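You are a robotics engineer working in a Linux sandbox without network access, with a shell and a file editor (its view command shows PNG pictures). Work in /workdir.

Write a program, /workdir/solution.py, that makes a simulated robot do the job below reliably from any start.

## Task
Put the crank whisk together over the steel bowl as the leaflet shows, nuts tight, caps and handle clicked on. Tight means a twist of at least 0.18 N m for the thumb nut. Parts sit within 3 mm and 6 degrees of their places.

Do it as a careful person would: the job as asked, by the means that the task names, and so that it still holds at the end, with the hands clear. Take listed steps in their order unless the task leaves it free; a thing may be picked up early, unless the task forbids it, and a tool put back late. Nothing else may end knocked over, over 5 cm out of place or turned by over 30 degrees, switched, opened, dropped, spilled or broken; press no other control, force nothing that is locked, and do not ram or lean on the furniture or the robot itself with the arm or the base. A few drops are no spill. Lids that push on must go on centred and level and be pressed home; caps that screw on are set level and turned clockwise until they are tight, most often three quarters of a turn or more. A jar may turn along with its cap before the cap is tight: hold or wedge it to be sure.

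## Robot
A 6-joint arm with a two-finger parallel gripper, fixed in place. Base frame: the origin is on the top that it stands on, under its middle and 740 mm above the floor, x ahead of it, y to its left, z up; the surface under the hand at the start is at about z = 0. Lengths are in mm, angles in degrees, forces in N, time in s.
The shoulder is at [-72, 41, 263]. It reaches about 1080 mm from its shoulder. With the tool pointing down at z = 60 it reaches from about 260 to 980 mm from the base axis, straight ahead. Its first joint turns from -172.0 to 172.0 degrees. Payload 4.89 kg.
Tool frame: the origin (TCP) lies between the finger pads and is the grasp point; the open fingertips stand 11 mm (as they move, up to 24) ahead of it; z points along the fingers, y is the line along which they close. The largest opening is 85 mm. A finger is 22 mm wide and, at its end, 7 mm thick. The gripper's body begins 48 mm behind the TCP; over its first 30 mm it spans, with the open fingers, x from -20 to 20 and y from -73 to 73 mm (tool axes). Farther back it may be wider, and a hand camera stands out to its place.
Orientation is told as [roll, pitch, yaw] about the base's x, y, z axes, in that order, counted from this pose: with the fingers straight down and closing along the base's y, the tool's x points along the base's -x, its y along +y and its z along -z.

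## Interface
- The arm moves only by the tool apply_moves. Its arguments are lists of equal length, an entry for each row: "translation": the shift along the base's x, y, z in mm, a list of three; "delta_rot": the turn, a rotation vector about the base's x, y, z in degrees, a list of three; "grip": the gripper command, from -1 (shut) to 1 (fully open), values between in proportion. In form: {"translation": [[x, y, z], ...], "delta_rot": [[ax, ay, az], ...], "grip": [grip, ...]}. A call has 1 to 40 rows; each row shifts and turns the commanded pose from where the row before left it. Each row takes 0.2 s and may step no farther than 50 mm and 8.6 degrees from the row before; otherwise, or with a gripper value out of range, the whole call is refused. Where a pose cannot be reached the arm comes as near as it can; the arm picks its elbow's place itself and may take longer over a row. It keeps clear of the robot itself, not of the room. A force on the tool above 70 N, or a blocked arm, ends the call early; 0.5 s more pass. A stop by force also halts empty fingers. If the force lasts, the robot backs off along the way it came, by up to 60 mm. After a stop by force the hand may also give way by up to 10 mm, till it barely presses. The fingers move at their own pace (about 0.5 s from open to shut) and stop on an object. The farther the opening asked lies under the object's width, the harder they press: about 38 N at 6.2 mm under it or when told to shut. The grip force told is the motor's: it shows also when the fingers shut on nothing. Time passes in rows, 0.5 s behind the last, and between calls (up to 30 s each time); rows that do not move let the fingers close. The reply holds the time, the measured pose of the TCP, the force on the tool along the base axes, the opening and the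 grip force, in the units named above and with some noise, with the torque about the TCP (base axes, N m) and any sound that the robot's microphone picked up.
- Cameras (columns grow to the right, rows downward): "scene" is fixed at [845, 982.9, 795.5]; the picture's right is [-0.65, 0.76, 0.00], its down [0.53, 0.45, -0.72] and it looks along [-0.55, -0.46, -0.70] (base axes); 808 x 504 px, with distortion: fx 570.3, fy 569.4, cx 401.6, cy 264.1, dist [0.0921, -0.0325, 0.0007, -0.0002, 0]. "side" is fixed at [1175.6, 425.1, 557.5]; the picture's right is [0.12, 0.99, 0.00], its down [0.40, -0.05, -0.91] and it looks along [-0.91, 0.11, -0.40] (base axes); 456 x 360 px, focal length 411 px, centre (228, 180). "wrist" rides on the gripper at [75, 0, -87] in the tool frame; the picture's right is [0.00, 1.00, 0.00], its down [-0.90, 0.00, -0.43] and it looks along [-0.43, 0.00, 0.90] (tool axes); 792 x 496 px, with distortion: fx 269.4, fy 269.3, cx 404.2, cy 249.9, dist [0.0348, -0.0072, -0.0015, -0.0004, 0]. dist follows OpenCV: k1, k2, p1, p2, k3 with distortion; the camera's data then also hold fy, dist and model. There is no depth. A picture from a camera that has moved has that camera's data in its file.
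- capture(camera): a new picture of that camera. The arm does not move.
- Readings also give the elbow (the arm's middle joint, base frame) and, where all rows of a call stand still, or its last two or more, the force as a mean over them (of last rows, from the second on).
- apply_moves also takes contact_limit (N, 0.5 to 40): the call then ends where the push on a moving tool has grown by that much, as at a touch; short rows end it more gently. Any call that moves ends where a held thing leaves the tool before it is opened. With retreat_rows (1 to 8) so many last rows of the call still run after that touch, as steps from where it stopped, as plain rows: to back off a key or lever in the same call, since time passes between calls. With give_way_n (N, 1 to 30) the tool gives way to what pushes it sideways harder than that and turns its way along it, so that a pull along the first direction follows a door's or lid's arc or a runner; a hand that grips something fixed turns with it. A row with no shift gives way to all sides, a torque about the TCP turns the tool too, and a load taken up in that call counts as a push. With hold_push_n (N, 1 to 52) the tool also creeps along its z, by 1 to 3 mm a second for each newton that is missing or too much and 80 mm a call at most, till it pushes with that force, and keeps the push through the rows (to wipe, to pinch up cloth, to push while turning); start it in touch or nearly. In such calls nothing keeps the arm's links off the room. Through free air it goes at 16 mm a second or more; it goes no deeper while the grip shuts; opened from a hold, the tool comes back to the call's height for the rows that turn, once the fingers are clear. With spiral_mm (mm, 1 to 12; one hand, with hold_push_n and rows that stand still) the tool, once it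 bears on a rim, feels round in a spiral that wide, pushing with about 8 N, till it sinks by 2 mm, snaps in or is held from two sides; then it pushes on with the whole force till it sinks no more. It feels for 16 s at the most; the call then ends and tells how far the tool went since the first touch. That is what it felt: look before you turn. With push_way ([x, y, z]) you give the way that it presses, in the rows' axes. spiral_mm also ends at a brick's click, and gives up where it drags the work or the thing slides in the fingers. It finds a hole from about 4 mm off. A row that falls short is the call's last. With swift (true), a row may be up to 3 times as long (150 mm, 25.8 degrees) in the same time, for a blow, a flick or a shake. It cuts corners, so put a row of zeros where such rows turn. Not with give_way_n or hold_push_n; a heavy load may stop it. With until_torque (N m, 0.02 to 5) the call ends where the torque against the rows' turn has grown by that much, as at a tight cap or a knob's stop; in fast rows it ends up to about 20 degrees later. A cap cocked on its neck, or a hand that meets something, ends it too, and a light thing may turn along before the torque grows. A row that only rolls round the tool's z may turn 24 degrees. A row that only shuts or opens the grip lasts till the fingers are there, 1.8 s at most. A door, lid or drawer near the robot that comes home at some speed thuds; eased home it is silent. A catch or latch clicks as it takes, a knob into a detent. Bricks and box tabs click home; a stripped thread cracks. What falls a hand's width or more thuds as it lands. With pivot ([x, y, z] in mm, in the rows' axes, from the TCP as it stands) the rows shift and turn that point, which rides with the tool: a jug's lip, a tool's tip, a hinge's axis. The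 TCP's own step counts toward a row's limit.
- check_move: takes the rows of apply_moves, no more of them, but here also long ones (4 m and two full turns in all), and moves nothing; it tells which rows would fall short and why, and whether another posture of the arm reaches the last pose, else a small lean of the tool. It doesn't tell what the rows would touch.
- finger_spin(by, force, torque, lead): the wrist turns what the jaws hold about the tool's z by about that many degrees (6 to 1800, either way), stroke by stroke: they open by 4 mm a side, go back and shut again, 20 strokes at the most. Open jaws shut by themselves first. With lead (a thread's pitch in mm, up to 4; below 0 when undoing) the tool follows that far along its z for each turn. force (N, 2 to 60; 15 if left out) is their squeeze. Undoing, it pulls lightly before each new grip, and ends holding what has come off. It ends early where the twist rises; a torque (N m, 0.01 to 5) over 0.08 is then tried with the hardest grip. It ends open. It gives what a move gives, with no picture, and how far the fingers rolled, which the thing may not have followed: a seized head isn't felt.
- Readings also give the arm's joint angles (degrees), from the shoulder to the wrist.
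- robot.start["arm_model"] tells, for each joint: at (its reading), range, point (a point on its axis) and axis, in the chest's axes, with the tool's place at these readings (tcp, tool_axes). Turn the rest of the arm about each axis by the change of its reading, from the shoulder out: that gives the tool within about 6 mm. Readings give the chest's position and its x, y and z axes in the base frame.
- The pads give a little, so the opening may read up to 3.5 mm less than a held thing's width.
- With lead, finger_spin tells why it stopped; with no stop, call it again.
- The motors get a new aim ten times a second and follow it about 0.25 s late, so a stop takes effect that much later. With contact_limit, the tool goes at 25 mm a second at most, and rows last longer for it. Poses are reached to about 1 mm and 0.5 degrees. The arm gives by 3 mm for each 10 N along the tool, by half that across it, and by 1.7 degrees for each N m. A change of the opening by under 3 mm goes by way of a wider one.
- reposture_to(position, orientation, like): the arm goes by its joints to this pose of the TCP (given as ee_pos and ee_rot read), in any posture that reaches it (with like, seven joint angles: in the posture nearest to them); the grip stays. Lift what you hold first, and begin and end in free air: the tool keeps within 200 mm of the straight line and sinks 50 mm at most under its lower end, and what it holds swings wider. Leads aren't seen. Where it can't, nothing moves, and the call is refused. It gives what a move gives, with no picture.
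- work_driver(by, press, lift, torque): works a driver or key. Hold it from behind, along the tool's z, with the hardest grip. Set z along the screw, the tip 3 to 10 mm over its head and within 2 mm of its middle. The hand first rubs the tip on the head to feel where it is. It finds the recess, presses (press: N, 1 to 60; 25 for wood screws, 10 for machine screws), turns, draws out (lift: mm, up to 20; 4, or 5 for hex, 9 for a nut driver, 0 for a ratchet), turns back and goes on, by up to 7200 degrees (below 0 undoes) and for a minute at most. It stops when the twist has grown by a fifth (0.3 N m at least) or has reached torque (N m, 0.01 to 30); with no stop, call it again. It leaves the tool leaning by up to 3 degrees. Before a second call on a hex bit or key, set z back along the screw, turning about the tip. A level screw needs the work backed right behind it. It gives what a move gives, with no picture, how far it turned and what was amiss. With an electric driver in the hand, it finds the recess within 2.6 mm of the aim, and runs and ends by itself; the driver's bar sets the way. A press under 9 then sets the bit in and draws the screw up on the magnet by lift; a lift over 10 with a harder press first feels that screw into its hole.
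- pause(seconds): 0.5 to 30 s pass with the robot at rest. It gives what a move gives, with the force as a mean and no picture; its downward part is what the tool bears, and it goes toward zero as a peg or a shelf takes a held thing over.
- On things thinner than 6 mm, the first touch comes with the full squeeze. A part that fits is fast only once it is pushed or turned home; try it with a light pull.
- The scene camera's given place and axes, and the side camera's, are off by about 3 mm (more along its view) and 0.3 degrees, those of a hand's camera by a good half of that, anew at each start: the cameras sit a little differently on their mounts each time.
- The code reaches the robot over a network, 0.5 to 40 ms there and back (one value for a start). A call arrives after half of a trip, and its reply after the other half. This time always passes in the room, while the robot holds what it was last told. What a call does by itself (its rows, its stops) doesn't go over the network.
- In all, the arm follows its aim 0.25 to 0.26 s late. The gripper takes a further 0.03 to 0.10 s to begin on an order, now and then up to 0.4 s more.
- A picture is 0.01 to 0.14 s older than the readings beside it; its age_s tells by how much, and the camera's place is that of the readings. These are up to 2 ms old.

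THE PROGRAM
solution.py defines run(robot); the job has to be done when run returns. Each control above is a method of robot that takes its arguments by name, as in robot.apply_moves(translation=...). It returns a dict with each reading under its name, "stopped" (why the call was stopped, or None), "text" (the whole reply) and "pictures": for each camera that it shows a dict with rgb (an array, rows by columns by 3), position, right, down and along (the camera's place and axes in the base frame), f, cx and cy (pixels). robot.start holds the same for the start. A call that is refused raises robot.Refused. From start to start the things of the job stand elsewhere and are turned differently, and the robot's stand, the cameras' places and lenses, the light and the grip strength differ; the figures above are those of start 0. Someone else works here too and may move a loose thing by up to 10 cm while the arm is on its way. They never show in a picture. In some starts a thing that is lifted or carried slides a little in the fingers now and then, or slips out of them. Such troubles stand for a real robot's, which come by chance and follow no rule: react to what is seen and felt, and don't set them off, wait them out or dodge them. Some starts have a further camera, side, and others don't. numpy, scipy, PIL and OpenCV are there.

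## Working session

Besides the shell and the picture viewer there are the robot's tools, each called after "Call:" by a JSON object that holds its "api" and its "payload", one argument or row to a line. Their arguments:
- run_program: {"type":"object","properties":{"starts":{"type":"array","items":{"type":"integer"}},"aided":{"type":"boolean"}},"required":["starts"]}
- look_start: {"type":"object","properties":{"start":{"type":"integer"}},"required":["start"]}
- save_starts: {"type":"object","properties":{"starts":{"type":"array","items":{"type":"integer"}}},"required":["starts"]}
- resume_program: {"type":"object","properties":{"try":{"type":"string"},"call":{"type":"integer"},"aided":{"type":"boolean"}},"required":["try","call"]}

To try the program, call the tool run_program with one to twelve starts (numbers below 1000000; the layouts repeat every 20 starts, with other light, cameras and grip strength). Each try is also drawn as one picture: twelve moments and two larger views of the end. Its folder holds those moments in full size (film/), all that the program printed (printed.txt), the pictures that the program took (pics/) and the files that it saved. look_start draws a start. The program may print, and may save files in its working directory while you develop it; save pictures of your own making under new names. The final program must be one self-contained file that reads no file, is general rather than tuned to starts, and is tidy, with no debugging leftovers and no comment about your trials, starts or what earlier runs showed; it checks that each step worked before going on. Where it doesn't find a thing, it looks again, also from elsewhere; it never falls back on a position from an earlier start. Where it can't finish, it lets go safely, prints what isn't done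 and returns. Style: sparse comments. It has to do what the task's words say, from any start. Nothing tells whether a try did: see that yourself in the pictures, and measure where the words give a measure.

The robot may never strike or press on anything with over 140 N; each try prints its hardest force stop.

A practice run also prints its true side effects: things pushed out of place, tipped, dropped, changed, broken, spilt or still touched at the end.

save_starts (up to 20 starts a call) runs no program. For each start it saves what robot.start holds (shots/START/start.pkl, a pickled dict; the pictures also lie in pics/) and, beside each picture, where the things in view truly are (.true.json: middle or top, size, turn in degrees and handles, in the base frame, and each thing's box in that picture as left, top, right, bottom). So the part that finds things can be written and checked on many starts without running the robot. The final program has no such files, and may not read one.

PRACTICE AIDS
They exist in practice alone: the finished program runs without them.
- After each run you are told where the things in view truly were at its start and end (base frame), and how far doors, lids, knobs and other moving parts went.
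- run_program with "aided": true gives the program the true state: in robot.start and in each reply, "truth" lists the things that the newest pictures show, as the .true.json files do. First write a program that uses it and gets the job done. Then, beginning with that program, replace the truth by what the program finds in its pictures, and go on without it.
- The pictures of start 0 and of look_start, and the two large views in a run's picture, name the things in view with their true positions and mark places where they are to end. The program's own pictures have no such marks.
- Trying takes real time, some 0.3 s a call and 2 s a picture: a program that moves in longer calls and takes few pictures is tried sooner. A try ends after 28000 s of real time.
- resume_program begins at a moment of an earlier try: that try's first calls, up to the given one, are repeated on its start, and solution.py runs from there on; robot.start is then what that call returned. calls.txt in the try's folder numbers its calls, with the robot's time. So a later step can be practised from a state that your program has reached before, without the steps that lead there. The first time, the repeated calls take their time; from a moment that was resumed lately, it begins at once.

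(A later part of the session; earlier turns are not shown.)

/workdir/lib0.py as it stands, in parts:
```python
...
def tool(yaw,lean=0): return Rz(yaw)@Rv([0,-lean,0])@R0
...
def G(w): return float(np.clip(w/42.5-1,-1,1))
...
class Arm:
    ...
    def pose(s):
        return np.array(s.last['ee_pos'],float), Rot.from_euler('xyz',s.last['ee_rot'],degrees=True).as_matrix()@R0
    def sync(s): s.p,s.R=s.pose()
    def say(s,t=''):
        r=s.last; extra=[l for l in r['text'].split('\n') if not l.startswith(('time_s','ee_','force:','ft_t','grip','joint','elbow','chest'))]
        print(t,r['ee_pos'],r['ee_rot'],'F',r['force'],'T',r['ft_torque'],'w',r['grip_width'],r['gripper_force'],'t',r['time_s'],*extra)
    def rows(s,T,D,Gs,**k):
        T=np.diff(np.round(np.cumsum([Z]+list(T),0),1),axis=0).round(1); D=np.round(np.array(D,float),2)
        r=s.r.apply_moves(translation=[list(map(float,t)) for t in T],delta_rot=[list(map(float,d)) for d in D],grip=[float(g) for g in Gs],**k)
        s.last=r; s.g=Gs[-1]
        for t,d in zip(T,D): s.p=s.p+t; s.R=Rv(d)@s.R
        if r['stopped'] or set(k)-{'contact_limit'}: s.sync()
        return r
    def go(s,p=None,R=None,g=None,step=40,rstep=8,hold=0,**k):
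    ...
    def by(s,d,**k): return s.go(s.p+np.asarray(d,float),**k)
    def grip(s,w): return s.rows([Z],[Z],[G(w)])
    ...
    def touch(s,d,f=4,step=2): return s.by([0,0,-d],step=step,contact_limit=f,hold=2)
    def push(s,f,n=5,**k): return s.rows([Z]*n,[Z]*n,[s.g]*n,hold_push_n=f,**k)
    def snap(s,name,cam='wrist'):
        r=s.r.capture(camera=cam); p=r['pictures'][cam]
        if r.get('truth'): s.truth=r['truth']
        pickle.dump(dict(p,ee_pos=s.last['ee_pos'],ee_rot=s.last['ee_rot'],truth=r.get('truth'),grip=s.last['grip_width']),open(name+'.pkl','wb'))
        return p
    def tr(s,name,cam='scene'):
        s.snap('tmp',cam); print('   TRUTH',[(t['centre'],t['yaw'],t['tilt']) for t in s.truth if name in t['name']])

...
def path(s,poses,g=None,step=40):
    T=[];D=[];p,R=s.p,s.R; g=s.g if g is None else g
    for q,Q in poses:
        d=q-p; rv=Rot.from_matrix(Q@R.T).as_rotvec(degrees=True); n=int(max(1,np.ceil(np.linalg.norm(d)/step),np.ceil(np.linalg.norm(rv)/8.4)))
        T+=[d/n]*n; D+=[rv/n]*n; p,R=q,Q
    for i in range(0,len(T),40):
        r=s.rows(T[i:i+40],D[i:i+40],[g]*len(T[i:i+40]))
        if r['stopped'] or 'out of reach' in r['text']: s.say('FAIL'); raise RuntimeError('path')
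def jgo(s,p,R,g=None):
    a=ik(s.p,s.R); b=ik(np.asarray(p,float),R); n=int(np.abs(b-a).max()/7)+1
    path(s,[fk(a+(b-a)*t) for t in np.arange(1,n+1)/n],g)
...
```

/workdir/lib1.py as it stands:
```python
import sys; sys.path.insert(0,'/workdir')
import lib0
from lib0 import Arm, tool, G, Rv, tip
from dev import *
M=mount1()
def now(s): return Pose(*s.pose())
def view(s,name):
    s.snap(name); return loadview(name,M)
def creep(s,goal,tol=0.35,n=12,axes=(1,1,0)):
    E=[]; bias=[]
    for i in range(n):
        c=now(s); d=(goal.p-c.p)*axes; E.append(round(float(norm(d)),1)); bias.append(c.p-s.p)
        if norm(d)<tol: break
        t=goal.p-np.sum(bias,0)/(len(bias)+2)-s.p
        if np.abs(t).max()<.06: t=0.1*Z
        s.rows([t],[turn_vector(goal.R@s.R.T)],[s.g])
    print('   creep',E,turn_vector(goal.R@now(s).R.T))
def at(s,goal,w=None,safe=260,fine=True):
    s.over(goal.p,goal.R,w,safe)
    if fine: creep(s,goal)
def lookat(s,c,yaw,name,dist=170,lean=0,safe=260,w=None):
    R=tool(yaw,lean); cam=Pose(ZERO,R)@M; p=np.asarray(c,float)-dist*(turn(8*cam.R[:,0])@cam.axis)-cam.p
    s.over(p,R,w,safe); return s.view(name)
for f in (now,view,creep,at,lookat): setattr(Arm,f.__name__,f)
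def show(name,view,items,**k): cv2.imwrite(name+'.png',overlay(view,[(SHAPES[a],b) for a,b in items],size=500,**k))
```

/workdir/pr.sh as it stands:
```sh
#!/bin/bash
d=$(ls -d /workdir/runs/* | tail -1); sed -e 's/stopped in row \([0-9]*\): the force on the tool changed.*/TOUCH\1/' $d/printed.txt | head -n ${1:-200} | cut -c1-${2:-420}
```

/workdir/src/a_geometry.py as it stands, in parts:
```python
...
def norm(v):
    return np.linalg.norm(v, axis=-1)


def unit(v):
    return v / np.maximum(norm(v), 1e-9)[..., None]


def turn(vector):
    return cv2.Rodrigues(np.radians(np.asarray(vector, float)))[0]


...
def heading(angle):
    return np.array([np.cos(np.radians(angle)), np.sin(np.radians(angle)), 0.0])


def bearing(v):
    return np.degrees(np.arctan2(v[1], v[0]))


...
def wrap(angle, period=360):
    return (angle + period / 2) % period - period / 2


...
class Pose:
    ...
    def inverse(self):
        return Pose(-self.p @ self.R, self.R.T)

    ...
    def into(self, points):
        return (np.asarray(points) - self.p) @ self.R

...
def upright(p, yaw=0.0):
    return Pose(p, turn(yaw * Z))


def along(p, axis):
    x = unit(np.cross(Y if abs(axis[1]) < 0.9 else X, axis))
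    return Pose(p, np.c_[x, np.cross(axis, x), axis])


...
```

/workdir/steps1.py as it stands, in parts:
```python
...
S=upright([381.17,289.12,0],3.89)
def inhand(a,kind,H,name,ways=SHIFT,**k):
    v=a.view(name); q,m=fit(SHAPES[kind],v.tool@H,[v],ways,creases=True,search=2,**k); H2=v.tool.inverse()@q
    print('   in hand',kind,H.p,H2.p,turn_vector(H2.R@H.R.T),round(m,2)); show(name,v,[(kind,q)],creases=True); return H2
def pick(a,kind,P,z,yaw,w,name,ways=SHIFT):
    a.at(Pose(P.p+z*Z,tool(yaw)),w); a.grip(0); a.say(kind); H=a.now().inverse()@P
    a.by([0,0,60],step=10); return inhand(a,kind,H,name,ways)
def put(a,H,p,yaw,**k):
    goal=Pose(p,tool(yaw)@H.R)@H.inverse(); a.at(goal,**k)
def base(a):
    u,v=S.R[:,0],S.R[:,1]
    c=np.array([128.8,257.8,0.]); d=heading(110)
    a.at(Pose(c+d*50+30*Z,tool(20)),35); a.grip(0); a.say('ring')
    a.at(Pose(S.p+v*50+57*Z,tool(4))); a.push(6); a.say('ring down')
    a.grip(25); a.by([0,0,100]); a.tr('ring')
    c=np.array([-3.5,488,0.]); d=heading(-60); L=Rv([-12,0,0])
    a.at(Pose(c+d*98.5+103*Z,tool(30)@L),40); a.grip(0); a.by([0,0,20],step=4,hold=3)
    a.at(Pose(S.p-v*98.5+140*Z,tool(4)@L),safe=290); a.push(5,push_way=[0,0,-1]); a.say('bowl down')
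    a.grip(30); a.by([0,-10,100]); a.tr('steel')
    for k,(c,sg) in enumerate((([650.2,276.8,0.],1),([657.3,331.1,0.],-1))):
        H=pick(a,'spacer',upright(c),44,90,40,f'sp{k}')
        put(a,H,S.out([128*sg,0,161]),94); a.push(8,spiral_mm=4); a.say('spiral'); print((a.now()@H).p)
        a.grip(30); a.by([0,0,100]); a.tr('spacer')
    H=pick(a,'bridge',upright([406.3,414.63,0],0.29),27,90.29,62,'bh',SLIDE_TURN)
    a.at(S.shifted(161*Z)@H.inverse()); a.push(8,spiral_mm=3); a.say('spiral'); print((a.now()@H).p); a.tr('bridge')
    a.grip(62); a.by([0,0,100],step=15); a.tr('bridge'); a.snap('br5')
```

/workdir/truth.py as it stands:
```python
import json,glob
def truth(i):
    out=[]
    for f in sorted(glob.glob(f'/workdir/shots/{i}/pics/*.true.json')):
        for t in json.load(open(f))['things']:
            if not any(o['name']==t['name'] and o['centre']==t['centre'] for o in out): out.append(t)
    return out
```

View /workdir/v/a.png

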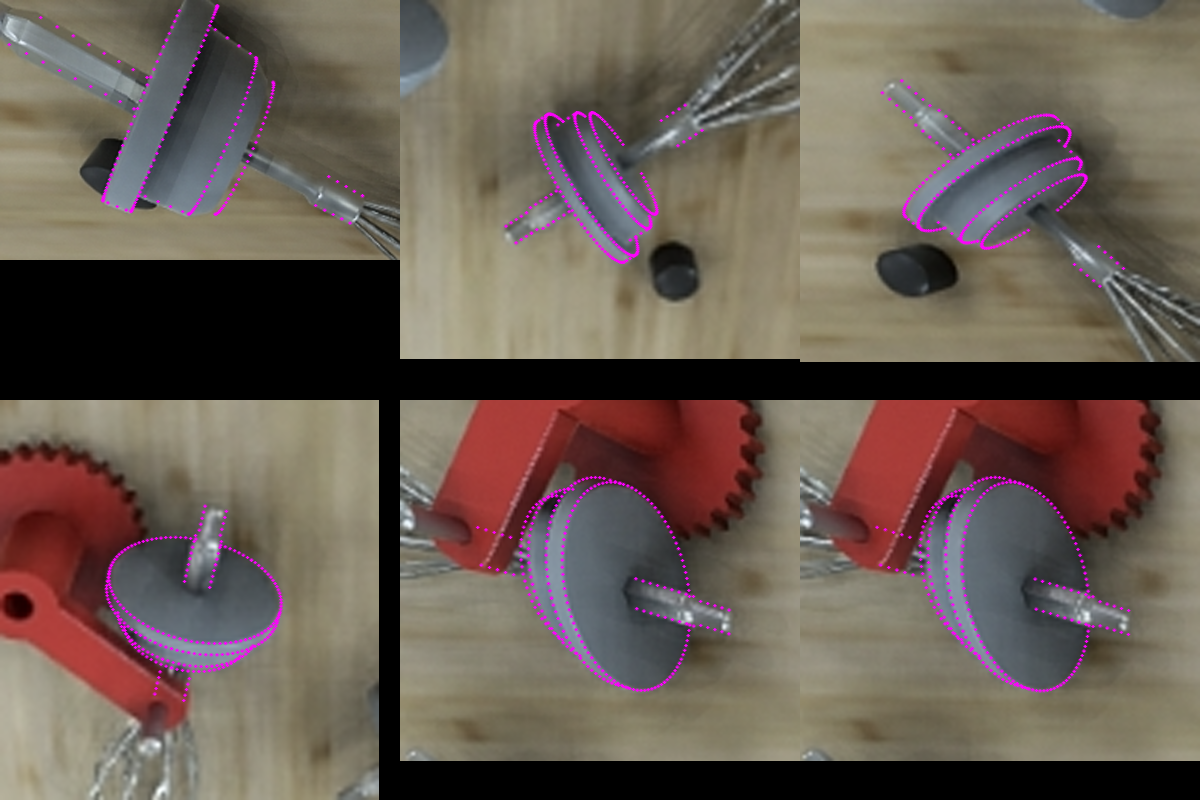

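```bash
cd /workdir; cat >> steps1.py <<'E'
def nut(a,c,sg,k,yaw=90):
    H=pick(a,'nut',upright(c),28,yaw,50,f'nh{k}')
    put(a,H,S.out([128*sg,0,161]),94)
    a.push(6,spiral_mm=3); a.say('spiral'); print((a.now()@H).p)
    for i in range(4):
        a.last=a.r.finger_spin(by=1800,force=15,torque=0.28,lead=1.25); a.sync(); a.say('spin')
        if 'rose' in a.last['text']: break
    a.g=G(a.last['grip_width']); a.by([0,0,80]); a.tr('nut')
def whisk(a,p,ax,sg,k):
    ax=unit(np.array(ax)); W=along(p,ax); R=tool(bearing(ax),-45+(90-W.tilt)); up=unit(Z-ax*ax[2])
    T=Pose(W.p+30*ax+8.5*up,R)
    a.at(T,36); a.snap(f'w{k}pre'); a.grip(0); a.say('whisk'); H=a.now().inverse()@W
    a.by([0,0,60],step=8); ways=np.r_[SHIFT,np.c_[np.zeros((2,3)),W.R[:,:2].T]]
    H=inhand(a,'whisk',H,f'w{k}a',ways); a.by([0,0,200])
    def goal(z):
        R=tool(94,45); c=np.cross((R@H.R)[:,2],Z); R=turn(np.degrees(c))@R
        return Pose(B.out([42*sg,0,z]),R@H.R)@H.inverse()
    g=goal(200); a.jgo(g.p,g.R); a.by([0,0,-1])
    ways=np.r_[SHIFT,np.eye(6)[3:5]]; H=inhand(a,'whisk',H,f'w{k}b',ways)
    g=goal(120); a.go(g.p,g.R,step=10); a.creep(g); a.snap(f'w{k}c'); a.touch(90,5,4); a.say('in'); print((a.now()@H).p); a.snap(f'w{k}d')
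    a.push(6,spiral_mm=3,push_way=[0,0,-1]); a.say('spiral'); print((a.now()@H).p); a.tr('wire')
    a.grip(24); a.by(-60*a.R[:,2]+20*Z,step=10); a.tr('wire'); a.snap(f'w{k}e')
B=upright([381.3,289.4,133],3.7)
E
python3 - <<'E'
s=open('/workdir/lib1.py').read()
s=s.replace("if np.abs(t).max()<.06: t=0.1*Z","if np.abs(t).max()<.25: t[2]=0.3*(-1)**i")
open('/workdir/lib1.py','w').write(s)
s=open('/workdir/steps1.py').read()
s=s.replace("a.push(5,push_way=[0,0,-1])","a.push(5,12,push_way=[0,0,-1])").replace("a.push(6); a.say('ring","a.push(6,8); a.say('ring")
s=s.replace("27,90.29,62","27,-89.71,62")
open('/workdir/steps1.py','w').write(s)
E
cat > solution.py <<'E'
import os,sys
sys.path.insert(0,'/workdir')
from steps1 import *
def run(robot):
    a=Arm(robot)
    base(a)
    print('=========')
    nut(a,[610.37,376.39,0],1,0)
    C=upright([756.8,183,0],46.56)
    H=pick(a,'crank',C,40,46.56+180,45,'cr',SLIDE_TURN)
    a.at(upright([700,80,2],0)@H.inverse()); a.push(4); a.grip(45); a.by([0,0,100]); a.tr('crank')
    whisk(a,[820.71,296.7,24.65],[0.58,-0.81,0.09],1,0)
    whisk(a,[766.35,227.65,24.69],[-0.97,0.24,0.08],-1,1)
    a.lookat(B.out([42,0,30]),94,'spin0',130,safe=300,w=85)
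    H=pick(a,'gear',upright([587.65,287.97,0]),26,90,50,'g0')
    put(a,H,B.out([42,0,47]),94,safe=300); a.push(4,spiral_mm=3); a.say('spiral'); print((a.now()@H).p); a.snap('g0b'); a.tr('small')
    for i in range(6):
        a.rows([ZERO]*5,[2.5*Z]*5,[a.g]*5,hold_push_n=4); a.say('turn'); print((a.now()@H).p)
    a.tr('small'); a.tr('wire'); a.grip(45); a.by([0,0,80]); a.snap('g0c'); a.tr('small')
    H=pick(a,'cap',upright([591.5,197.3,0]),27,90,40,'c0')
    put(a,H,B.out([42,0,47]),94,safe=300); a.push(4,spiral_mm=3); a.say('spiral'); print((a.now()@H).p); a.snap('c0b'); a.tr('cap')
    for f in (6,10,15,20,25):
        a.push(f); a.say(f'push{f}'); print((a.now()@H).p)
    a.grip(35); a.by([0,0,80]); a.snap('c0c'); a.tr('cap')
E
```

```text
(no output)
```

Call:
{"api": "run_program", "payload": {
  "starts": [1],
  "aided": true
}}

```text
start 1: the program crashed; ended at 412 s after 203 calls; force stops 0; side effects: cw whisk0 is still touched; picture: runs/014_start1/film.png
truly, at the start (base frame, mm): whisk stand middle [381.0, 290.0, 79.0], turned 4.0 degrees; bowl ring middle [129.0, 258.0, 6.0], turned -16.0 degrees; footed steel bowl middle [-3.0, 488.0, 52.0], turned -82.0 degrees; gear bridge middle [406.0, 442.0, 37.0], turned 0.0 degrees; spacer middle [650.0, 277.0, 20.0], turned 160.0 degrees; wire whisk middle [801.0, 324.0, 22.0], turned -142.0 degrees; small gear middle [839.0, 535.0, 9.0], turned -117.0 degrees; spacer middle [657.0, 331.0, 20.0], turned -90.0 degrees; wire whisk middle [798.0, 219.0, 22.0], turned -115.0 degrees; small gear middle [588.0, 288.0, 9.0], turned 159.0 degrees; crank gear middle [767.0, 193.0, 32.0], turned 47.0 degrees; sugar funnel middle [785.0, 455.0, 116.0], turned 0.0 degrees; thumb nut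 middle [715.0, 542.0, 8.0], turned 179.0 degrees; spindle cap middle [592.0, 197.0, 7.0], turned -68.0 degrees; thumb nut middle [610.0, 376.0, 8.0], turned -114.0 degrees; spindle cap middle [874.0, 329.0, 7.0], turned 29.0 degrees
truly, at the end (base frame, mm): whisk stand middle [381.0, 289.0, 79.0], turned 3.0 degrees; bowl ring middle [381.0, 288.0, 24.0], turned -33.0 degrees; footed steel bowl middle [381.0, 287.0, 70.0], turned -108.0 degrees; gear bridge middle [380.0, 317.0, 170.0], turned 3.0 degrees; spacer middle [509.0, 297.0, 113.0], turned 162.0 degrees; wire whisk middle [797.0, 327.0, 280.0], turned -143.0 degrees; small gear middle [839.0, 535.0, 9.0], turned -117.0 degrees; spacer middle [253.0, 281.0, 113.0], turned -89.0 degrees; wire whisk middle [803.0, 235.0, 22.0], turned -110.0 degrees; small gear middle [588.0, 288.0, 9.0], turned 159.0 degrees; crank gear middle [716.0, 80.0, 32.0], turned 0.0 degrees; sugar funnel middle [785.0, 454.0, 116.0], turned 0.0 degrees; thumb nut middle [715.0, 542.0, 8.0], turned 179.0 degrees; spindle cap middle [592.0, 197.0, 7.0], turned -68.0 degrees; thumb nut middle [509.0, 297.0, 153.0], turned -135.0 degrees; spindle cap middle [874.0, 329.0, 7.0], turned 29.0 degrees

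   in hand nut [-0.19 -0.22 28.8 ] [-0.86  0.04 29.85] [-0. -0.  0.] 0.82
   creep [0.5, 0.9, 0.7, 0.6, 0.6, 1.0, 0.9, 0.6, 0.6, 0.6, 0.6, 0.6] [-0.09 -0.11  0.2 ]
spiral [508.8, 297.5, 181.0] [0.0, -0.1, 93.3] F [0.5, 0.3, 0.8] T [0.04, -0.02, 0.01] w 27.7 28.7 t 230.5 mean force: [-0.05, 0.8, 3.96] the tool went since the first touch: [-0.1, -0.1, -0.1] stopped in row 5: it sank and bears again, or is held from two sides; the commanded pose is now the measured one
[508.71 298.41 151.16]
spin [508.7, 297.2, 176.8] [0.2, 0.4, -136.8] F [-0.3, 0.8, -0.3] T [0.01, -0.02, -0.01] w 41.9 0.1 t 292.6 mean force: [-0.1, 0.0, -0.02] fingers rolled: 1130.0 strokes: 7
spin [509.0, 296.5, 173.9] [0.1, -0.5, -66.4] F [0.1, -0.1, -0.7] T [0.0, 0.0, 0.0] w 41.9 0.0 t 368.3 mean force: [-0.13, -0.26, 0.03] fingers rolled: 1045.0 strokes: 8 stopped: the twist at the wrist rose to the torque asked for
   TRUTH [([715.0, 542.0, 8.0], 179.0, 0), ([509.0, 297.0, 153.0], -135.0, 0)]
   creep [0.8, 0.8, 0.2] [ 0.21  0.22 -0.14]
crank [756.8, 182.8, 39.6] [0.3, 0.0, -133.3] F [0.4, 0.2, 0.1] T [0.01, 0.01, -0.03] w 22.2 28.9 t 379.6 mean force: [0.0, -0.18, 0.29]
   in hand crank [ 0.15 -0.34 39.6 ] [-0.94 -0.03 39.6 ] [-0.   -0.   -0.28] 0.55
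   creep [1.2, 1.2, 0.1] [ 0.2  -0.   -0.24]
   TRUTH [([716.0, 80.0, 32.0], 0.0, 0)]
   creep [0.4, 0.5, 0.5, 0.3] [0.28 0.01 0.08]
whisk [837.3, 272.9, 35.6] [-0.2, 39.6, -54.6] F [0.4, -0.2, -0.3] T [0.02, -0.01, -0.01] w 9.3 28.3 t 407.8 mean force: [0.15, -0.02, 0.05]
   in hand whisk [15.37  0.36 26.93] [15.28  0.06 27.11] [-0.07  0.31  0.07] 0.72
/workdir/lib0.py:59: RuntimeWarning: invalid value encountered in arccos
  c=(x*x+z*z-425**2-392**2)/(2*425*392); q3=np.arccos(c)
Traceback (most recent call last):
  File "solution.py", line 12, in run
    whisk(a,[820.71,296.7,24.65],[0.58,-0.81,0.09],1,0)
    ~~~~~^^^^^^^^^^^^^^^^^^^^^^^^^^^^^^^^^^^^^^^^^^^^^^
  File "/workdir/steps1.py", line 45, in whisk
    g=goal(200); a.jgo(g.p,g.R); a.by([0,0,-1])
                 ~~~~~^^^^^^^^^
  File "/workdir/lib0.py", line 77, in jgo
    a=ik(s.p,s.R); b=ik(np.asarray(p,float),R); n=int(np.abs(b-a).max()/7)+1
                                                  ~~~^^^^^^^^^^^^^^^^^^^^^
ValueError: cannot convert float NaN to integer
```

```bash
cd /workdir; ./pr.sh 200 400 | sed -n '/=====/,$p' | sed 's/; the commanded pose.*//; s/stopped in row 5: it sank and bears again, or is held from two sides/SANK/' | head -60
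```

```text
=========
   creep [1.3, 0.7, 1.1, 0.8, 0.3] [-0.2 -0.2  0.3]
nut [610.3, 376.2, 28.8] [0.3, 0.0, 89.7] F [-0.3, 0.6, 2.6] T [-0.01, -0.04, 0.04] w 27.7 28.6 t 208.2 mean force: [-0.08, 0.5, 2.68]
   in hand nut [-0.19 -0.22 28.8 ] [-0.86  0.04 29.85] [-0. -0.  0.] 0.82
   creep [0.5, 0.9, 0.7, 0.6, 0.6, 1.0, 0.9, 0.6, 0.6, 0.6, 0.6, 0.6] [-0.09 -0.11  0.2 ]
spiral [508.8, 297.5, 181.0] [0.0, -0.1, 93.3] F [0.5, 0.3, 0.8] T [0.04, -0.02, 0.01] w 27.7 28.7 t 230.5 mean force: [-0.05, 0.8, 3.96] the tool went since the first touch: [-0.1, -0.1, -0.1] SANK
[508.71 298.41 151.16]
spin [508.7, 297.2, 176.8] [0.2, 0.4, -136.8] F [-0.3, 0.8, -0.3] T [0.01, -0.02, -0.01] w 41.9 0.1 t 292.6 mean force: [-0.1, 0.0, -0.02] fingers rolled: 1130.0 strokes: 7
spin [509.0, 296.5, 173.9] [0.1, -0.5, -66.4] F [0.1, -0.1, -0.7] T [0.0, 0.0, 0.0] w 41.9 0.0 t 368.3 mean force: [-0.13, -0.26, 0.03] fingers rolled: 1045.0 strokes: 8 stopped: the twist at the wrist rose to the torque asked for
   TRUTH [([715.0, 542.0, 8.0], 179.0, 0), ([509.0, 297.0, 153.0], -135.0, 0)]
   creep [0.8, 0.8, 0.2] [ 0.21  0.22 -0.14]
crank [756.8, 182.8, 39.6] [0.3, 0.0, -133.3] F [0.4, 0.2, 0.1] T [0.01, 0.01, -0.03] w 22.2 28.9 t 379.6 mean force: [0.0, -0.18, 0.29]
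   in hand crank [ 0.15 -0.34 39.6 ] [-0.94 -0.03 39.6 ] [-0.   -0.   -0.28] 0.55
   creep [1.2, 1.2, 0.1] [ 0.2  -0.   -0.24]
   TRUTH [([716.0, 80.0, 32.0], 0.0, 0)]
   creep [0.4, 0.5, 0.5, 0.3] [0.28 0.01 0.08]
whisk [837.3, 272.9, 35.6] [-0.2, 39.6, -54.6] F [0.4, -0.2, -0.3] T [0.02, -0.01, -0.01] w 9.3 28.3 t 407.8 mean force: [0.15, -0.02, 0.05]
   in hand whisk [15.37  0.36 26.93] [15.28  0.06 27.11] [-0.07  0.31  0.07] 0.72
/workdir/lib0.py:59: RuntimeWarning: invalid value encountered in arccos
  c=(x*x+z*z-425**2-392**2)/(2*425*392); q3=np.arccos(c)
Traceback (most recent call last):
  File "solution.py", line 12, in run
    whisk(a,[820.71,296.7,24.65],[0.58,-0.81,0.09],1,0)
    ~~~~~^^^^^^^^^^^^^^^^^^^^^^^^^^^^^^^^^^^^^^^^^^^^^^
  File "/workdir/steps1.py", line 45, in whisk
    g=goal(200); a.jgo(g.p,g.R); a.by([0,0,-1])
                 ~~~~~^^^^^^^^^
  File "/workdir/lib0.py", line 77, in jgo
    a=ik(s.p,s.R); b=ik(np.asarray(p,float),R); n=int(np.abs(b-a).max()/7)+1
                                                  ~~~^^^^^^^^^^^^^^^^^^^^^
ValueError: cannot convert float NaN to integer
```

```bash
cd /workdir; cp solution.py exp_rest.py; cat > solution.py <<'E'
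import os,sys
sys.path.insert(0,'/workdir')
from lib1 import *
def run(robot):
    a=Arm(robot)
    a.jgo([600,100,250],tool(0))
    for nm,ax in (('z',Z),('x',X),('y',Y)):
      for L in (0.1,0.3,1,4,15):
        E=[]
        for i in range(8):
            a.rows([L*ax*(-1)**i],[ZERO],[1]); n=a.now(); E.append(n.p-a.p)
        E=np.array(E); print(nm,L,'step',np.abs(np.diff(E,axis=0)).mean(0),'x',E[:,0],'y',E[:,1])
    for k in range(6):
        E=[]; g=np.array([600+10*k,100,250.]); a.go(g)
        for i in range(8):
            d=g-a.now().p; E.append(norm(d[:2])); d[2]=0; a.rows([d],[ZERO],[1])
        print('direct',np.array(E))
E
```

```text
(no output)
```

Call:
{"api": "run_program", "payload": {
  "starts": [1],
  "aided": true
}}

```text
start 1: the program ran to its end; ended at 131 s after 175 calls; force stops 0; side effects: none; picture: runs/015_start1/film.png
truly, at the start (base frame, mm): whisk stand middle [381.0, 290.0, 79.0], turned 4.0 degrees; bowl ring middle [129.0, 258.0, 6.0], turned -16.0 degrees; footed steel bowl middle [-3.0, 488.0, 52.0], turned -82.0 degrees; gear bridge middle [406.0, 442.0, 37.0], turned 0.0 degrees; spacer middle [650.0, 277.0, 20.0], turned 160.0 degrees; wire whisk middle [801.0, 324.0, 22.0], turned -142.0 degrees; small gear middle [839.0, 535.0, 9.0], turned -117.0 degrees; spacer middle [657.0, 331.0, 20.0], turned -90.0 degrees; wire whisk middle [798.0, 219.0, 22.0], turned -115.0 degrees; small gear middle [588.0, 288.0, 9.0], turned 159.0 degrees; crank gear middle [767.0, 193.0, 32.0], turned 47.0 degrees; sugar funnel middle [785.0, 455.0, 116.0], turned 0.0 degrees; thumb nut middle [715.0, 542.0, 8.0], turned 179.0 degrees; spindle cap middle [592.0, 197.0, 7.0], turned -68.0 degrees; thumb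 nut middle [610.0, 376.0, 8.0], turned -114.0 degrees; spindle cap middle [874.0, 329.0, 7.0], turned 29.0 degrees
truly, at the end (base frame, mm): whisk stand middle [381.0, 290.0, 79.0], turned 4.0 degrees; bowl ring middle [129.0, 258.0, 6.0], turned -16.0 degrees; footed steel bowl middle [-3.0, 488.0, 52.0], turned -82.0 degrees; gear bridge middle [406.0, 442.0, 37.0], turned 0.0 degrees; spacer middle [650.0, 277.0, 20.0], turned 160.0 degrees; wire whisk middle [801.0, 324.0, 22.0], turned -142.0 degrees; small gear middle [839.0, 535.0, 9.0], turned -117.0 degrees; spacer middle [657.0, 331.0, 20.0], turned -90.0 degrees; wire whisk middle [798.0, 219.0, 22.0], turned -115.0 degrees; small gear middle [588.0, 288.0, 9.0], turned 159.0 degrees; crank gear middle [767.0, 193.0, 32.0], turned 47.0 degrees; sugar funnel middle [785.0, 455.0, 116.0], turned 0.0 degrees; thumb nut middle [715.0, 542.0, 8.0], turned 179.0 degrees; spindle cap middle [592.0, 197.0, 7.0], turned -68.0 degrees; thumb nut middle [610.0, 376.0, 8.0], turned -114.0 degrees; spindle cap middle [874.0, 329.0, 7.0], turned 29.0 degrees
z 0.1 step [0.34 0.34 0.26] x [0.3 0.  0.  1.1 0.1 0.1 0.1 0.1] y [ 1.3  0.2  0.2 -0.1  0.6  0.5  0.5  0.3]
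z 0.3 step [0.1  0.34 0.47] x [ 0.1  0.1 -0.2 -0.2 -0.2  0.   0.1  0.2] y [ 0.3  0.3 -0.8 -0.7 -0.7  0.4  0.4  0.5]
z 1 step [0.29 0.27 0.77] x [-0.3 -0.3  0.6  0.6 -0.4 -0.3 -0.3 -0.3] y [-0.6 -0.4 -0.1 -0.2  0.3  0.2 -0.5 -0.5]
z 4 step [0.17 0.1  0.57] x [-0.4 -0.5 -0.7 -0.7 -0.7  0.   0.1  0. ] y [-0.1 -0.1  0.2  0.1  0.  -0.1  0.   0. ]
z 15 step [0.76 0.6  0.67] x [ 0.   0.3 -0.4 -0.7 -1.   0.4 -1.4 -0.9] y [ 0.1 -0.1  1.3  1.1  1.3  0.6  1.3  0.5]
x 0.1 step [0.41 0.27 0.23] x [-1.1 -1.2 -1.2 -1.1 -0.2 -0.1  0.7 -0.2] y [ 0.5  0.7  0.7  0.7  0.2  0.2 -0.4  0.2]
x 0.3 step [0.51 0.57 0.27] x [-0.6  0.1  0.7 -0.3 -0.2  0.   0.7  0.4] y [ 0.2  1.   0.4 -0.4  0.5  0.2  0.   0.4]
x 1 step [0.54 0.41 0.47] x [ 0.   0.3  0.5  1.   0.   0.2 -0.5  0.4] y [0.1 0.2 1.1 0.  0.  0.5 0.3 0.2]
x 4 step [0.76 0.39 0.4 ] x [-0.7 -0.4  0.  -1.  -0.7  0.4 -1.6 -1.4] y [0.5 0.5 0.5 0.8 1.9 1.5 0.7 0.8]
x 15 step [0.36 0.6  0.96] x [-0.4 -0.4 -0.4  0.1 -0.1 -0.7  0.5  0.5] y [ 0.3 -0.8 -0.6 -0.2 -0.3  0.8 -0.4 -0.3]
y 0.1 step [0.04 0.23 0.57] x [0.6 0.6 0.8 0.8 0.8 0.9 0.9 0.9] y [-0.4 -0.3  0.6  0.6  0.5  0.8  0.7  0.8]
y 0.3 step [0.16 0.46 0.49] x [-0.2 -0.2 -0.2 -0.4  0.  -0.3 -0.5 -0.5] y [ 0.8  1.1  0.7  0.1  0.8  0.1 -0.1  0.2]
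y 1 step [0.57 0.46 0.24] x [-0.1 -0.3 -0.1 -1.5 -0.9 -0.8  0.7  0.7] y [ 0.1  0.   0.1  0.5  0.6 -0.6 -0.2  0.7]
y 4 step [0.39 0.27 0.36] x [0.3 1.  0.7 0.3 0.6 0.5 0.4 1.2] y [-0.1  0.1 -0.1  0.1 -0.6 -0.4 -0.2  0. ]
y 15 step [0.63 0.44 0.91] x [ 0.   0.4 -0.6 -0.1 -0.7  0.2  0.6  1.2] y [ 0.2  0.1  0.3 -0.2 -0.1  0.9  0.2 -0.3]
direct [1.1  0.94 0.1  0.22 0.81 0.36 0.85 0.86]
direct [1.32 1.12 0.71 0.81 0.95 0.5  0.57 0.99]
direct [1.44 0.71 1.26 1.36 0.71 1.14 0.2  0.22]
direct [0.64 0.41 0.32 0.32 1.   0.76 0.64 0.5 ]
direct [0.76 0.71 0.5  0.5  0.45 0.45 1.1  1.12]
direct [0.98 1.04 1.   0.91 0.81 0.36 0.22 0.86]
```

```bash
cd /workdir; cp exp_rest.py solution.py; python3 - <<'E'
s=open('/workdir/lib1.py').read()
s=s.replace("if np.abs(t).max()<.25: t[2]=0.3*(-1)**i","if np.abs(t).max()<.35: t=t+0.3*heading(137*i)+0.3*Z*(-1)**i").replace("tol=0.35","tol=0.45")
open('/workdir/lib1.py','w').write(s)
s=open('/workdir/steps1.py').read()
s=s.replace("f'w{k}a',ways); a.by([0,0,200])","f'w{k}a',ways); a.go([700,220,330])")
s=s.replace("def whisk(a,p,ax,sg,k):\n    ax=unit(np.array(ax)); W=along(p,ax);","""def whisk(a,p,ax,sg,k):
    ax=unit(np.array(ax)); W=along(p,ax); vs=[a.lookat(W.p,y,f'wl{k}{y}',200,w=85) for y in (0,90)]
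    W,m=fit(SHAPES['whisk'],W,vs,np.r_[SHIFT,np.c_[np.zeros((2,3)),W.R[:,:2].T]],search=18,creases=True); ax=W.axis; print('whisk',W.p,ax,m); show(f'wl{k}',vs[0],[('whisk',W)])
   """)
s=s.replace("[766.35,227.65,24.69],[-0.97,0.24,0.08]","[770,240,24.69],[-0.98,0.15,0.08]")
open('/workdir/steps1.py','w').write(s)
s=open('/workdir/solution.py').read()
s=s.replace("[766.35,227.65,24.69],[-0.97,0.24,0.08]","[770,240,24.69],[-0.98,0.15,0.08]")
open('/workdir/solution.py','w').write(s)
E
cat > pq.sh <<'E'
#!/bin/bash
./pr.sh 2000 ${2:-400} | sed -n '/=====/,$p' | sed 's/; the commanded pose.*//; s/stopped in row [0-9]*: it sank and bears again, or is held from two sides/SANK/; s/the tool went since the first touch/went/' | grep -v creep | head -${1:-80}
E
chmod +x pq.sh
```

```text
(no output)
```

Call:
{"api": "run_program", "payload": {
  "starts": [1],
  "aided": true
}}

```text
start 1: the program crashed; ended at 13 s after 6 calls; force stops 2, the hardest at 70 N; side effects: cw ring is still touched; picture: runs/016_start1/film.png
truly, at the start (base frame, mm): whisk stand middle [381.0, 290.0, 79.0], turned 4.0 degrees; bowl ring middle [129.0, 258.0, 6.0], turned -16.0 degrees; footed steel bowl middle [-3.0, 488.0, 52.0], turned -82.0 degrees; gear bridge middle [406.0, 442.0, 37.0], turned 0.0 degrees; spacer middle [650.0, 277.0, 20.0], turned 160.0 degrees; wire whisk middle [801.0, 324.0, 22.0], turned -142.0 degrees; small gear middle [839.0, 535.0, 9.0], turned -117.0 degrees; spacer middle [657.0, 331.0, 20.0], turned -90.0 degrees; wire whisk middle [798.0, 219.0, 22.0], turned -115.0 degrees; small gear middle [588.0, 288.0, 9.0], turned 159.0 degrees; crank gear middle [767.0, 193.0, 32.0], turned 47.0 degrees; sugar funnel middle [785.0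, 455.0, 116.0], turned 0.0 degrees; thumb nut middle [715.0, 542.0, 8.0], turned 179.0 degrees; spindle cap middle [592.0, 197.0, 7.0], turned -68.0 degrees; thumb nut middle [610.0, 376.0, 8.0], turned -114.0 degrees; spindle cap middle [874.0, 329.0, 7.0], turned 29.0 degrees
truly, at the end (base frame, mm): whisk stand middle [381.0, 290.0, 79.0], turned 4.0 degrees; bowl ring middle [148.0, 329.0, 5.0], turned -13.0 degrees; footed steel bowl middle [-3.0, 488.0, 52.0], turned -82.0 degrees; gear bridge middle [406.0, 442.0, 37.0], turned 0.0 degrees; spacer middle [650.0, 277.0, 20.0], turned 160.0 degrees; wire whisk middle [801.0, 324.0, 22.0], turned -142.0 degrees; small gear middle [839.0, 535.0, 9.0], turned -117.0 degrees; spacer middle [657.0, 331.0, 20.0], turned -90.0 degrees; wire whisk middle [798.0, 219.0, 22.0], turned -115.0 degrees; small gear middle [588.0, 288.0, 9.0], turned 159.0 degrees; crank gear middle [767.0, 193.0, 32.0], turned 47.0 degrees; sugar funnel middle [785.0, 455.0, 116.0], turned 0.0 degrees; thumb nut middle [715.0, 542.0, 8.0], turned 179.0 degrees; spindle cap middle [592.0, 197.0, 7.0], turned -68.0 degrees; thumb nut middle [610.0, 376.0, 8.0], turned -114.0 degrees; spindle cap middle [874.0, 329.0, 7.0], turned 29.0 degrees
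   creep [0.6, 0.4] [-0.38  0.18 -0.  ]
ring [112.5, 305.3, 34.8] [0.0, -0.1, 19.9] F [3.1, 5.9, 1.3] T [-0.44, 0.26, -0.01] w 0.0 19.1 t 12.5 mean force: [-2.52, -3.48, 18.41] stops so far: 1, the hardest at 70 N stopped in row 1: the force on the tool passed its limit at 70 N (the readings are from after the stop); the commanded pose is now the measured one
FAIL [112.2, 305.0, 35.0] [-0.1, 0.2, 19.9] F [2.1, 3.9, 0.1] T [-0.34, 0.22, -0.02] w 0.0 18.9 t 13.1 stops so far: 2, the hardest at 70 N stopped in row 1: the force on the tool passed its limit at 70 N (the readings are from after the stop); the commanded pose is now the measured one
Traceback (most recent call last):
  File "solution.py", line 6, in run
    base(a)
    ~~~~^^^
  File "/workdir/steps1.py", line 15, in base
    a.at(Pose(S.p+v*50+57*Z,tool(4))); a.push(6,8); a.say('ring down')
    ~~~~^^^^^^^^^^^^^^^^^^^^^^^^^^^^^
  File "/workdir/lib1.py", line 19, in at
    s.over(goal.p,goal.R,w,safe)
    ~~~~~~^^^^^^^^^^^^^^^^^^^^^^
  File "/workdir/lib0.py", line 83, in over
    if s.p[2]<safe-1: path(s,[(np.r_[s.p[:2],min(safe,s.p[2]+130)],s.R),(high(s.p),s.R)],step=30)
                      ~~~~^^^^^^^^^^^^^^^^^^^^^^^^^^^^^^^^^^^^^^^^^^^^^^^^^^^^^^^^^^^^^^^^^^^^^^^
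  File "/workdir/lib0.py", line 75, in path
    if r['stopped'] or 'out of reach' in r['text']: s.say('FAIL'); raise RuntimeError('path')
                                                                   ^^^^^^^^^^^^^^^^^^^^^^^^^^
RuntimeError: path
```

```bash
cd /workdir; ./pq.sh 100 | sed -n '10,42p'
```

```text
(no output)
```

Call:
{"api": "run_program", "payload": {
  "starts": [1],
  "aided": true
}}

```text
start 1: the program crashed; ended at 458 s after 213 calls; force stops 0; side effects: none; picture: runs/017_start1/film.png
truly, at the start (base frame, mm): whisk stand middle [381.0, 290.0, 79.0], turned 4.0 degrees; bowl ring middle [129.0, 258.0, 6.0], turned -16.0 degrees; footed steel bowl middle [-3.0, 488.0, 52.0], turned -82.0 degrees; gear bridge middle [406.0, 442.0, 37.0], turned 0.0 degrees; spacer middle [650.0, 277.0, 20.0], turned 160.0 degrees; wire whisk middle [801.0, 324.0, 22.0], turned -142.0 degrees; small gear middle [839.0, 535.0, 9.0], turned -117.0 degrees; spacer middle [657.0, 331.0, 20.0], turned -90.0 degrees; wire whisk middle [798.0, 219.0, 22.0], turned -115.0 degrees; small gear middle [588.0, 288.0, 9.0], turned 159.0 degrees; crank gear middle [767.0, 193.0, 32.0], turned 47.0 degrees; sugar funnel middle [785.0, 455.0, 116.0], turned 0.0 degrees; thumb nut middle [715.0, 542.0, 8.0], turned 179.0 degrees; spindle cap middle [592.0, 197.0, 7.0], turned -68.0 degrees; thumb nut middle [610.0, 376.0, 8.0], turned -114.0 degrees; spindle cap middle [874.0, 329.0, 7.0], turned 29.0 degrees
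truly, at the end (base frame, mm): whisk stand middle [381.0, 290.0, 79.0], turned 4.0 degrees; bowl ring middle [95.0, 221.0, 6.0], turned -16.0 degrees; footed steel bowl middle [377.0, 278.0, 70.0], turned -108.0 degrees; gear bridge middle [380.0, 316.0, 170.0], turned 4.0 degrees; spacer middle [509.0, 297.0, 113.0], turned 162.0 degrees; wire whisk middle [424.0, 291.0, 111.0], turned 6.0 degrees; small gear middle [839.0, 535.0, 9.0], turned -117.0 degrees; spacer middle [253.0, 281.0, 113.0], turned -86.0 degrees; wire whisk middle [803.0, 235.0, 22.0], turned -110.0 degrees; small gear middle [588.0, 288.0, 9.0], turned 159.0 degrees; crank gear middle [716.0, 79.0, 32.0], turned 1.0 degrees; sugar funnel middle [785.0, 455.0, 115.0], turned 0.0 degrees; thumb nut middle [715.0, 542.0, 8.0], turned 179.0 degrees; spindle cap middle [592.0, 197.0, 7.0], turned -68.0 degrees; spindle cap middle [874.0, 329.0, 7.0], turned 29.0 degrees; axle cap middle [509.0, 102.0, 8.0], turned -19.0 degrees
6, 0.3] [ 0.31 -0.56  0.57]
whisk [837.5, 272.8, 36.6] [-0.7, 37.8, -55.6] F [0.9, 0.0, 0.7] T [0.01, -0.01, -0.01] w 9.3 28.7 t 406.0 mean force: [0.03, 0.29, -0.02]
   in hand whisk [15.85 -0.5  26.04] [16.    0.03 27.19] [-0.28  2.53  0.32] 0.71
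   in hand whisk [16.    0.03 27.19] [14.84  0.09 29.22] [ 0.11 -0.45 -0.13] 0.67
   creep [1.0, 1.1, 0.3] [-0.26 -0.74  0.61]
in [424.0, 280.1, 192.5] [1.5, -47.2, 92.3] F [-0.7, 0.1, -1.4] T [0.01, 0.01, 0.06] w 8.1 29.0 t 425.3 mean force: [-0.08, 0.29, -0.54]
[422.69 291.4  161.76]
spiral [424.4, 282.4, 175.3] [1.0, -47.6, 92.7] F [-0.3, 0.2, 1.0] T [-0.01, -0.04, 0.01] w 8.1 29.2 t 430.0 mean force: [-0.19, 1.37, 2.26] the tool went since the first touch: [0.2, 1.9, -9.8] stopped in row 5: it sank and bears again, or is held from two sides; the commanded pose is now the measured one
[423.25 293.92 144.64]
   TRUTH [([424.0, 291.0, 111.0], 6.0, 0), ([803.0, 235.0, 22.0], -110.0, 85)]
   TRUTH [([424.0, 291.0, 111.0], 6.0, 0), ([803.0, 235.0, 22.0], -110.0, 85)]
whisk [772.96 247.72  22.47] [-0.98  0.2   0.09] 0.34921098533360395
FAIL [741.7, 250.5, 87.3] [-0.1, 40.0, 168.1] F [0.2, 0.3, 0.1] T [0.0, 0.01, -0.02] w 35.9 0.0 t 457.9 the forearm leant on something, up to 42 N stops so far: 1 stopped in row 9: the arm was blocked (forearm on something outside); the commanded pose is now the measured one
Traceback (most recent call last):
  File "solution.py", line 13, in run
    whisk(a,[770,240,24.69],[-0.98,0.15,0.08],-1,1)
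    ~~~~~^^^^^^^^^^^^^^^^^^^^^^^^^^^^^^^^^^^^^^^^^^
  File "/workdir/steps1.py", line 41, in whisk
    a.at(T,36); a.snap(f'w{k}pre'); a.grip(0); a.say('whisk'); H=a.now().inverse()@W
    ~~~~^^^^^^
  File "/workdir/lib1.py", line 19, in at
    s.over(goal.p,goal.R,w,safe)
    ~~~~~~^^^^^^^^^^^^^^^^^^^^^^
  File "/workdir/lib0.py", line 85, in over
    path(s,[(np.r_[p[:2],min(max(safe,p[2]+6),p[2]+130)],R),(p+[0,0,6],R)],step=25); s.go(p,step=1.2)
    ~~~~^^^^^^^^^^^^^^^^^^^^^^^^^^^^^^^^^^^^^^^^^^^^^^^^^^^^^^^^^^^^^^^^^^^^^^^^^^^
  File "/workdir/lib0.py", line 75, in path
    if r['stopped'] or 'out of reach' in r['text']: s.say('FAIL'); raise RuntimeError('path')
                                                                   ^^^^^^^^^^^^^^^^^^^^^^^^^^
RuntimeError: path
```

```bash
cd /workdir; ./pq.sh 100 | sed -n '10,42p'
```

```text
   in hand crank [-0.55 -0.79 39.8 ] [-1.4   0.09 39.8 ] [-0.   -0.   -0.45] 0.57
   TRUTH [([716.0, 79.0, 32.0], 1.0, 0)]
whisk [820.74 295.84  25.75] [ 0.58 -0.81  0.13] 0.5856488067416635
whisk [837.5, 272.8, 36.6] [-0.7, 37.8, -55.6] F [0.9, 0.0, 0.7] T [0.01, -0.01, -0.01] w 9.3 28.7 t 406.0 mean force: [0.03, 0.29, -0.02]
   in hand whisk [15.85 -0.5  26.04] [16.    0.03 27.19] [-0.28  2.53  0.32] 0.71
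   in hand whisk [16.    0.03 27.19] [14.84  0.09 29.22] [ 0.11 -0.45 -0.13] 0.67
in [424.0, 280.1, 192.5] [1.5, -47.2, 92.3] F [-0.7, 0.1, -1.4] T [0.01, 0.01, 0.06] w 8.1 29.0 t 425.3 mean force: [-0.08, 0.29, -0.54]
[422.69 291.4  161.76]
spiral [424.4, 282.4, 175.3] [1.0, -47.6, 92.7] F [-0.3, 0.2, 1.0] T [-0.01, -0.04, 0.01] w 8.1 29.2 t 430.0 mean force: [-0.19, 1.37, 2.26] went: [0.2, 1.9, -9.8] SANK
[423.25 293.92 144.64]
   TRUTH [([424.0, 291.0, 111.0], 6.0, 0), ([803.0, 235.0, 22.0], -110.0, 85)]
   TRUTH [([424.0, 291.0, 111.0], 6.0, 0), ([803.0, 235.0, 22.0], -110.0, 85)]
whisk [772.96 247.72  22.47] [-0.98  0.2   0.09] 0.34921098533360395
FAIL [741.7, 250.5, 87.3] [-0.1, 40.0, 168.1] F [0.2, 0.3, 0.1] T [0.0, 0.01, -0.02] w 35.9 0.0 t 457.9 the forearm leant on something, up to 42 N stops so far: 1 stopped in row 9: the arm was blocked (forearm on something outside)
Traceback (most recent call last):
  File "solution.py", line 13, in run
    whisk(a,[770,240,24.69],[-0.98,0.15,0.08],-1,1)
    ~~~~~^^^^^^^^^^^^^^^^^^^^^^^^^^^^^^^^^^^^^^^^^^
  File "/workdir/steps1.py", line 41, in whisk
    a.at(T,36); a.snap(f'w{k}pre'); a.grip(0); a.say('whisk'); H=a.now().inverse()@W
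    ~~~~^^^^^^
  File "/workdir/lib1.py", line 19, in at
    s.over(goal.p,goal.R,w,safe)
    ~~~~~~^^^^^^^^^^^^^^^^^^^^^^
  File "/workdir/lib0.py", line 85, in over
    path(s,[(np.r_[p[:2],min(max(safe,p[2]+6),p[2]+130)],R),(p+[0,0,6],R)],step=25); s.go(p,step=1.2)
    ~~~~^^^^^^^^^^^^^^^^^^^^^^^^^^^^^^^^^^^^^^^^^^^^^^^^^^^^^^^^^^^^^^^^^^^^^^^^^^^
  File "/workdir/lib0.py", line 75, in path
    if r['stopped'] or 'out of reach' in r['text']: s.say('FAIL'); raise RuntimeError('path')
```

```bash
cd /workdir; cat > t3.py <<'E'
from dev import *
from truth import truth
for i in range(20):
    T=truth(i); f=[t for t in T if 'funnel' in t['name']]
    if not f: print(i,'no funnel'); continue
    f=f[0]; F=upright([*f['centre'][:2],0],f['yaw']); s=f'{i:2d} yaw{f["yaw"]:5.0f} J1{F.into([60,0,0])[:2].round()}'
    for k in ('stand','ring','steel','bridge'):
        t=[t for t in T if k in t['name']]
        if t: t=t[0]; s+=f' {k}{F.into(t["centre"])[:2].round()}'+(f'{wrap(t["yaw"]-f["yaw"]):4.0f}' if k in('stand','bridge') else '')
    P=np.array([F.into(t['centre'])[:2] for t in T if not any(k in t['name'] for k in('stand','ring','steel','bridge','funnel'))])
    print(s,'small',P.min(0).round(),P.max(0).round(),len(T))
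E
python3 t3.py; cat leaf.py | head -30
```

```text
 0 yaw   45 J1[-742. -498.] stand[-416. -257.] 109 ring[-679. -259.] steel[-695.  -21.] bridge[-378.    6.] 178 small [-214. -476.] [116. 100.] 16
 1 yaw    0 J1[-725. -455.] stand[-404. -165.]   4 ring[-656. -197.] steel[-788.   33.] bridge[-379.  -13.]   0 small [-197. -262.] [89. 87.] 16
 2 yaw  -40 J1[-768. -337.] stand[-459. -203.]  98 ring[-716. -161.] steel[-715.   99.] bridge[-392.   43.]  -3 small [-248. -429.] [150. 143.] 16
 3 yaw  -51 J1[-675. -446.] stand[-354. -178.]   6 ring[-620. -200.] steel[-791.   14.] bridge[-417.    3.]   5 small [-326. -450.] [115. -13.] 16
 4 yaw  -45 J1[-744. -399.] stand[-412. -151.]  -4 ring[-658. -175.] steel[-809.   57.] bridge[-430.   17.]  -6 small [-366. -419.] [115. 151.] 16
 5 yaw  -59 J1[-676. -525.] stand[-329. -319.] 134 ring[-570. -416.] steel[-794. -103.] bridge[-383.  -74.]  15 small [-182. -307.] [175.   4.] 16
 6 yaw  -30 J1[-848. -159.] stand[-427.  -85.]  -9 ring[-702. -121.] steel[-682.  150.] bridge[-406.   96.] -12 small [-294. -356.] [96. 52.] 16
 7 yaw  -46 J1[-772. -365.] stand[-382. -165.]   1 ring[-645. -264.] steel[-723.  -32.] bridge[-404.    1.]  -5 small [-266. -426.] [103.  82.] 16
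 8 yaw    0 J1[-760. -453.] stand[-396. -176.]  -2 ring[-680. -156.] steel[-763.   92.] bridge[-379.   15.]   0 small [-397. -359.] [ 90. 131.] 16
 9 yaw    2 J1[-782. -275.] stand[-493. -241.]  87 ring[-649. -186.] steel[-720.   39.] bridge[-406.  -10.]  -4 small [-339. -403.] [ 92. 143.] 16
10 yaw    0 J1[-725. -305.] stand[-423. -181.]   0 ring[-432. -367.] steel[-812.  -32.] bridge[-402.  -15.]-180 small [-321. -457.] [112. 127.] 16
11 yaw  -93 J1[-693. -457.] stand[-361. -204.]   3 ring[-638. -266.] steel[-743.  -69.] bridge[-420.  -58.]   1 small [-437. -466.] [ 171. -104.] 16
12 yaw   -4 J1[-732. -453.] stand[-490. -299.] -93 ring[-685. -246.] steel[-749.  -37.] bridge[-430.  -36.]  12 small [-342. -387.] [135.  73.] 16
13 yaw  -87 J1[  94. -411.] stand[-499. -264.]  81 ring[-679. -316.] steel[-721.   17.] bridge[-447.   12.]   3 small [-325. -334.] [ 89. 111.] 16
14 yaw    1 J1[-781. -286.] stand[-399. -168.]  -1 ring[-558. -348.] steel[-770.  -14.] bridge[-431.   -0.] 173 small [-405. -400.] [134. 186.] 16
15 yaw -107 J1[-621. -584.] stand[-335. -411.] -59 ring[-593. -418.] steel[-727. -179.] bridge[-419. -118.]   9 small [-221. -452.] [ 127. -133.] 16
16 yaw   45 J1[-643. -497.] stand[-397. -170.]   1 ring[-678. -200.] steel[-758.   83.] bridge[-446.  -18.]   3 small [-312. -383.] [ 78. 130.] 16
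17 yaw    1 J1[-769. -399.] stand[-398. -169.]   0 ring[-668. -210.] steel[-733.   -3.] bridge[-389.   19.]  -1 small [-200. -472.] [107. -46.] 16
18 yaw    3 J1[-815. -373.] stand[-417. -334.]  67 ring[-699. -127.] steel[-778.  126.] bridge[-442.   18.]  -1 small [-354. -396.] [  99. -111.] 16
19 yaw    0 J1[-775. -455.] stand[-408. -369.]  18 ring[-668. -252.] steel[-684.  -27.] bridge[-321. -123.]-178 small [-196. -361.] [127. 166.] 16
import pickle,cv2,numpy as np
from geo import *
L=lambda n:pickle.load(open(f'runs/002_start1/leaf_{n}.pkl','rb'))
ims=[]
for n in ('90_60','90_160','90_260','90_360','150_260','150_360'):
    p=L(n); im=p['rgb'][::-1,::-1,::-1][150:,150:650]
    ims.append(cv2.resize(im,None,fx=1.6,fy=1.6,interpolation=cv2.INTER_CUBIC))
cv2.imwrite('v/a.png',np.vstack([np.hstack(ims[i:i+2]) for i in (0,2,4)]))
```

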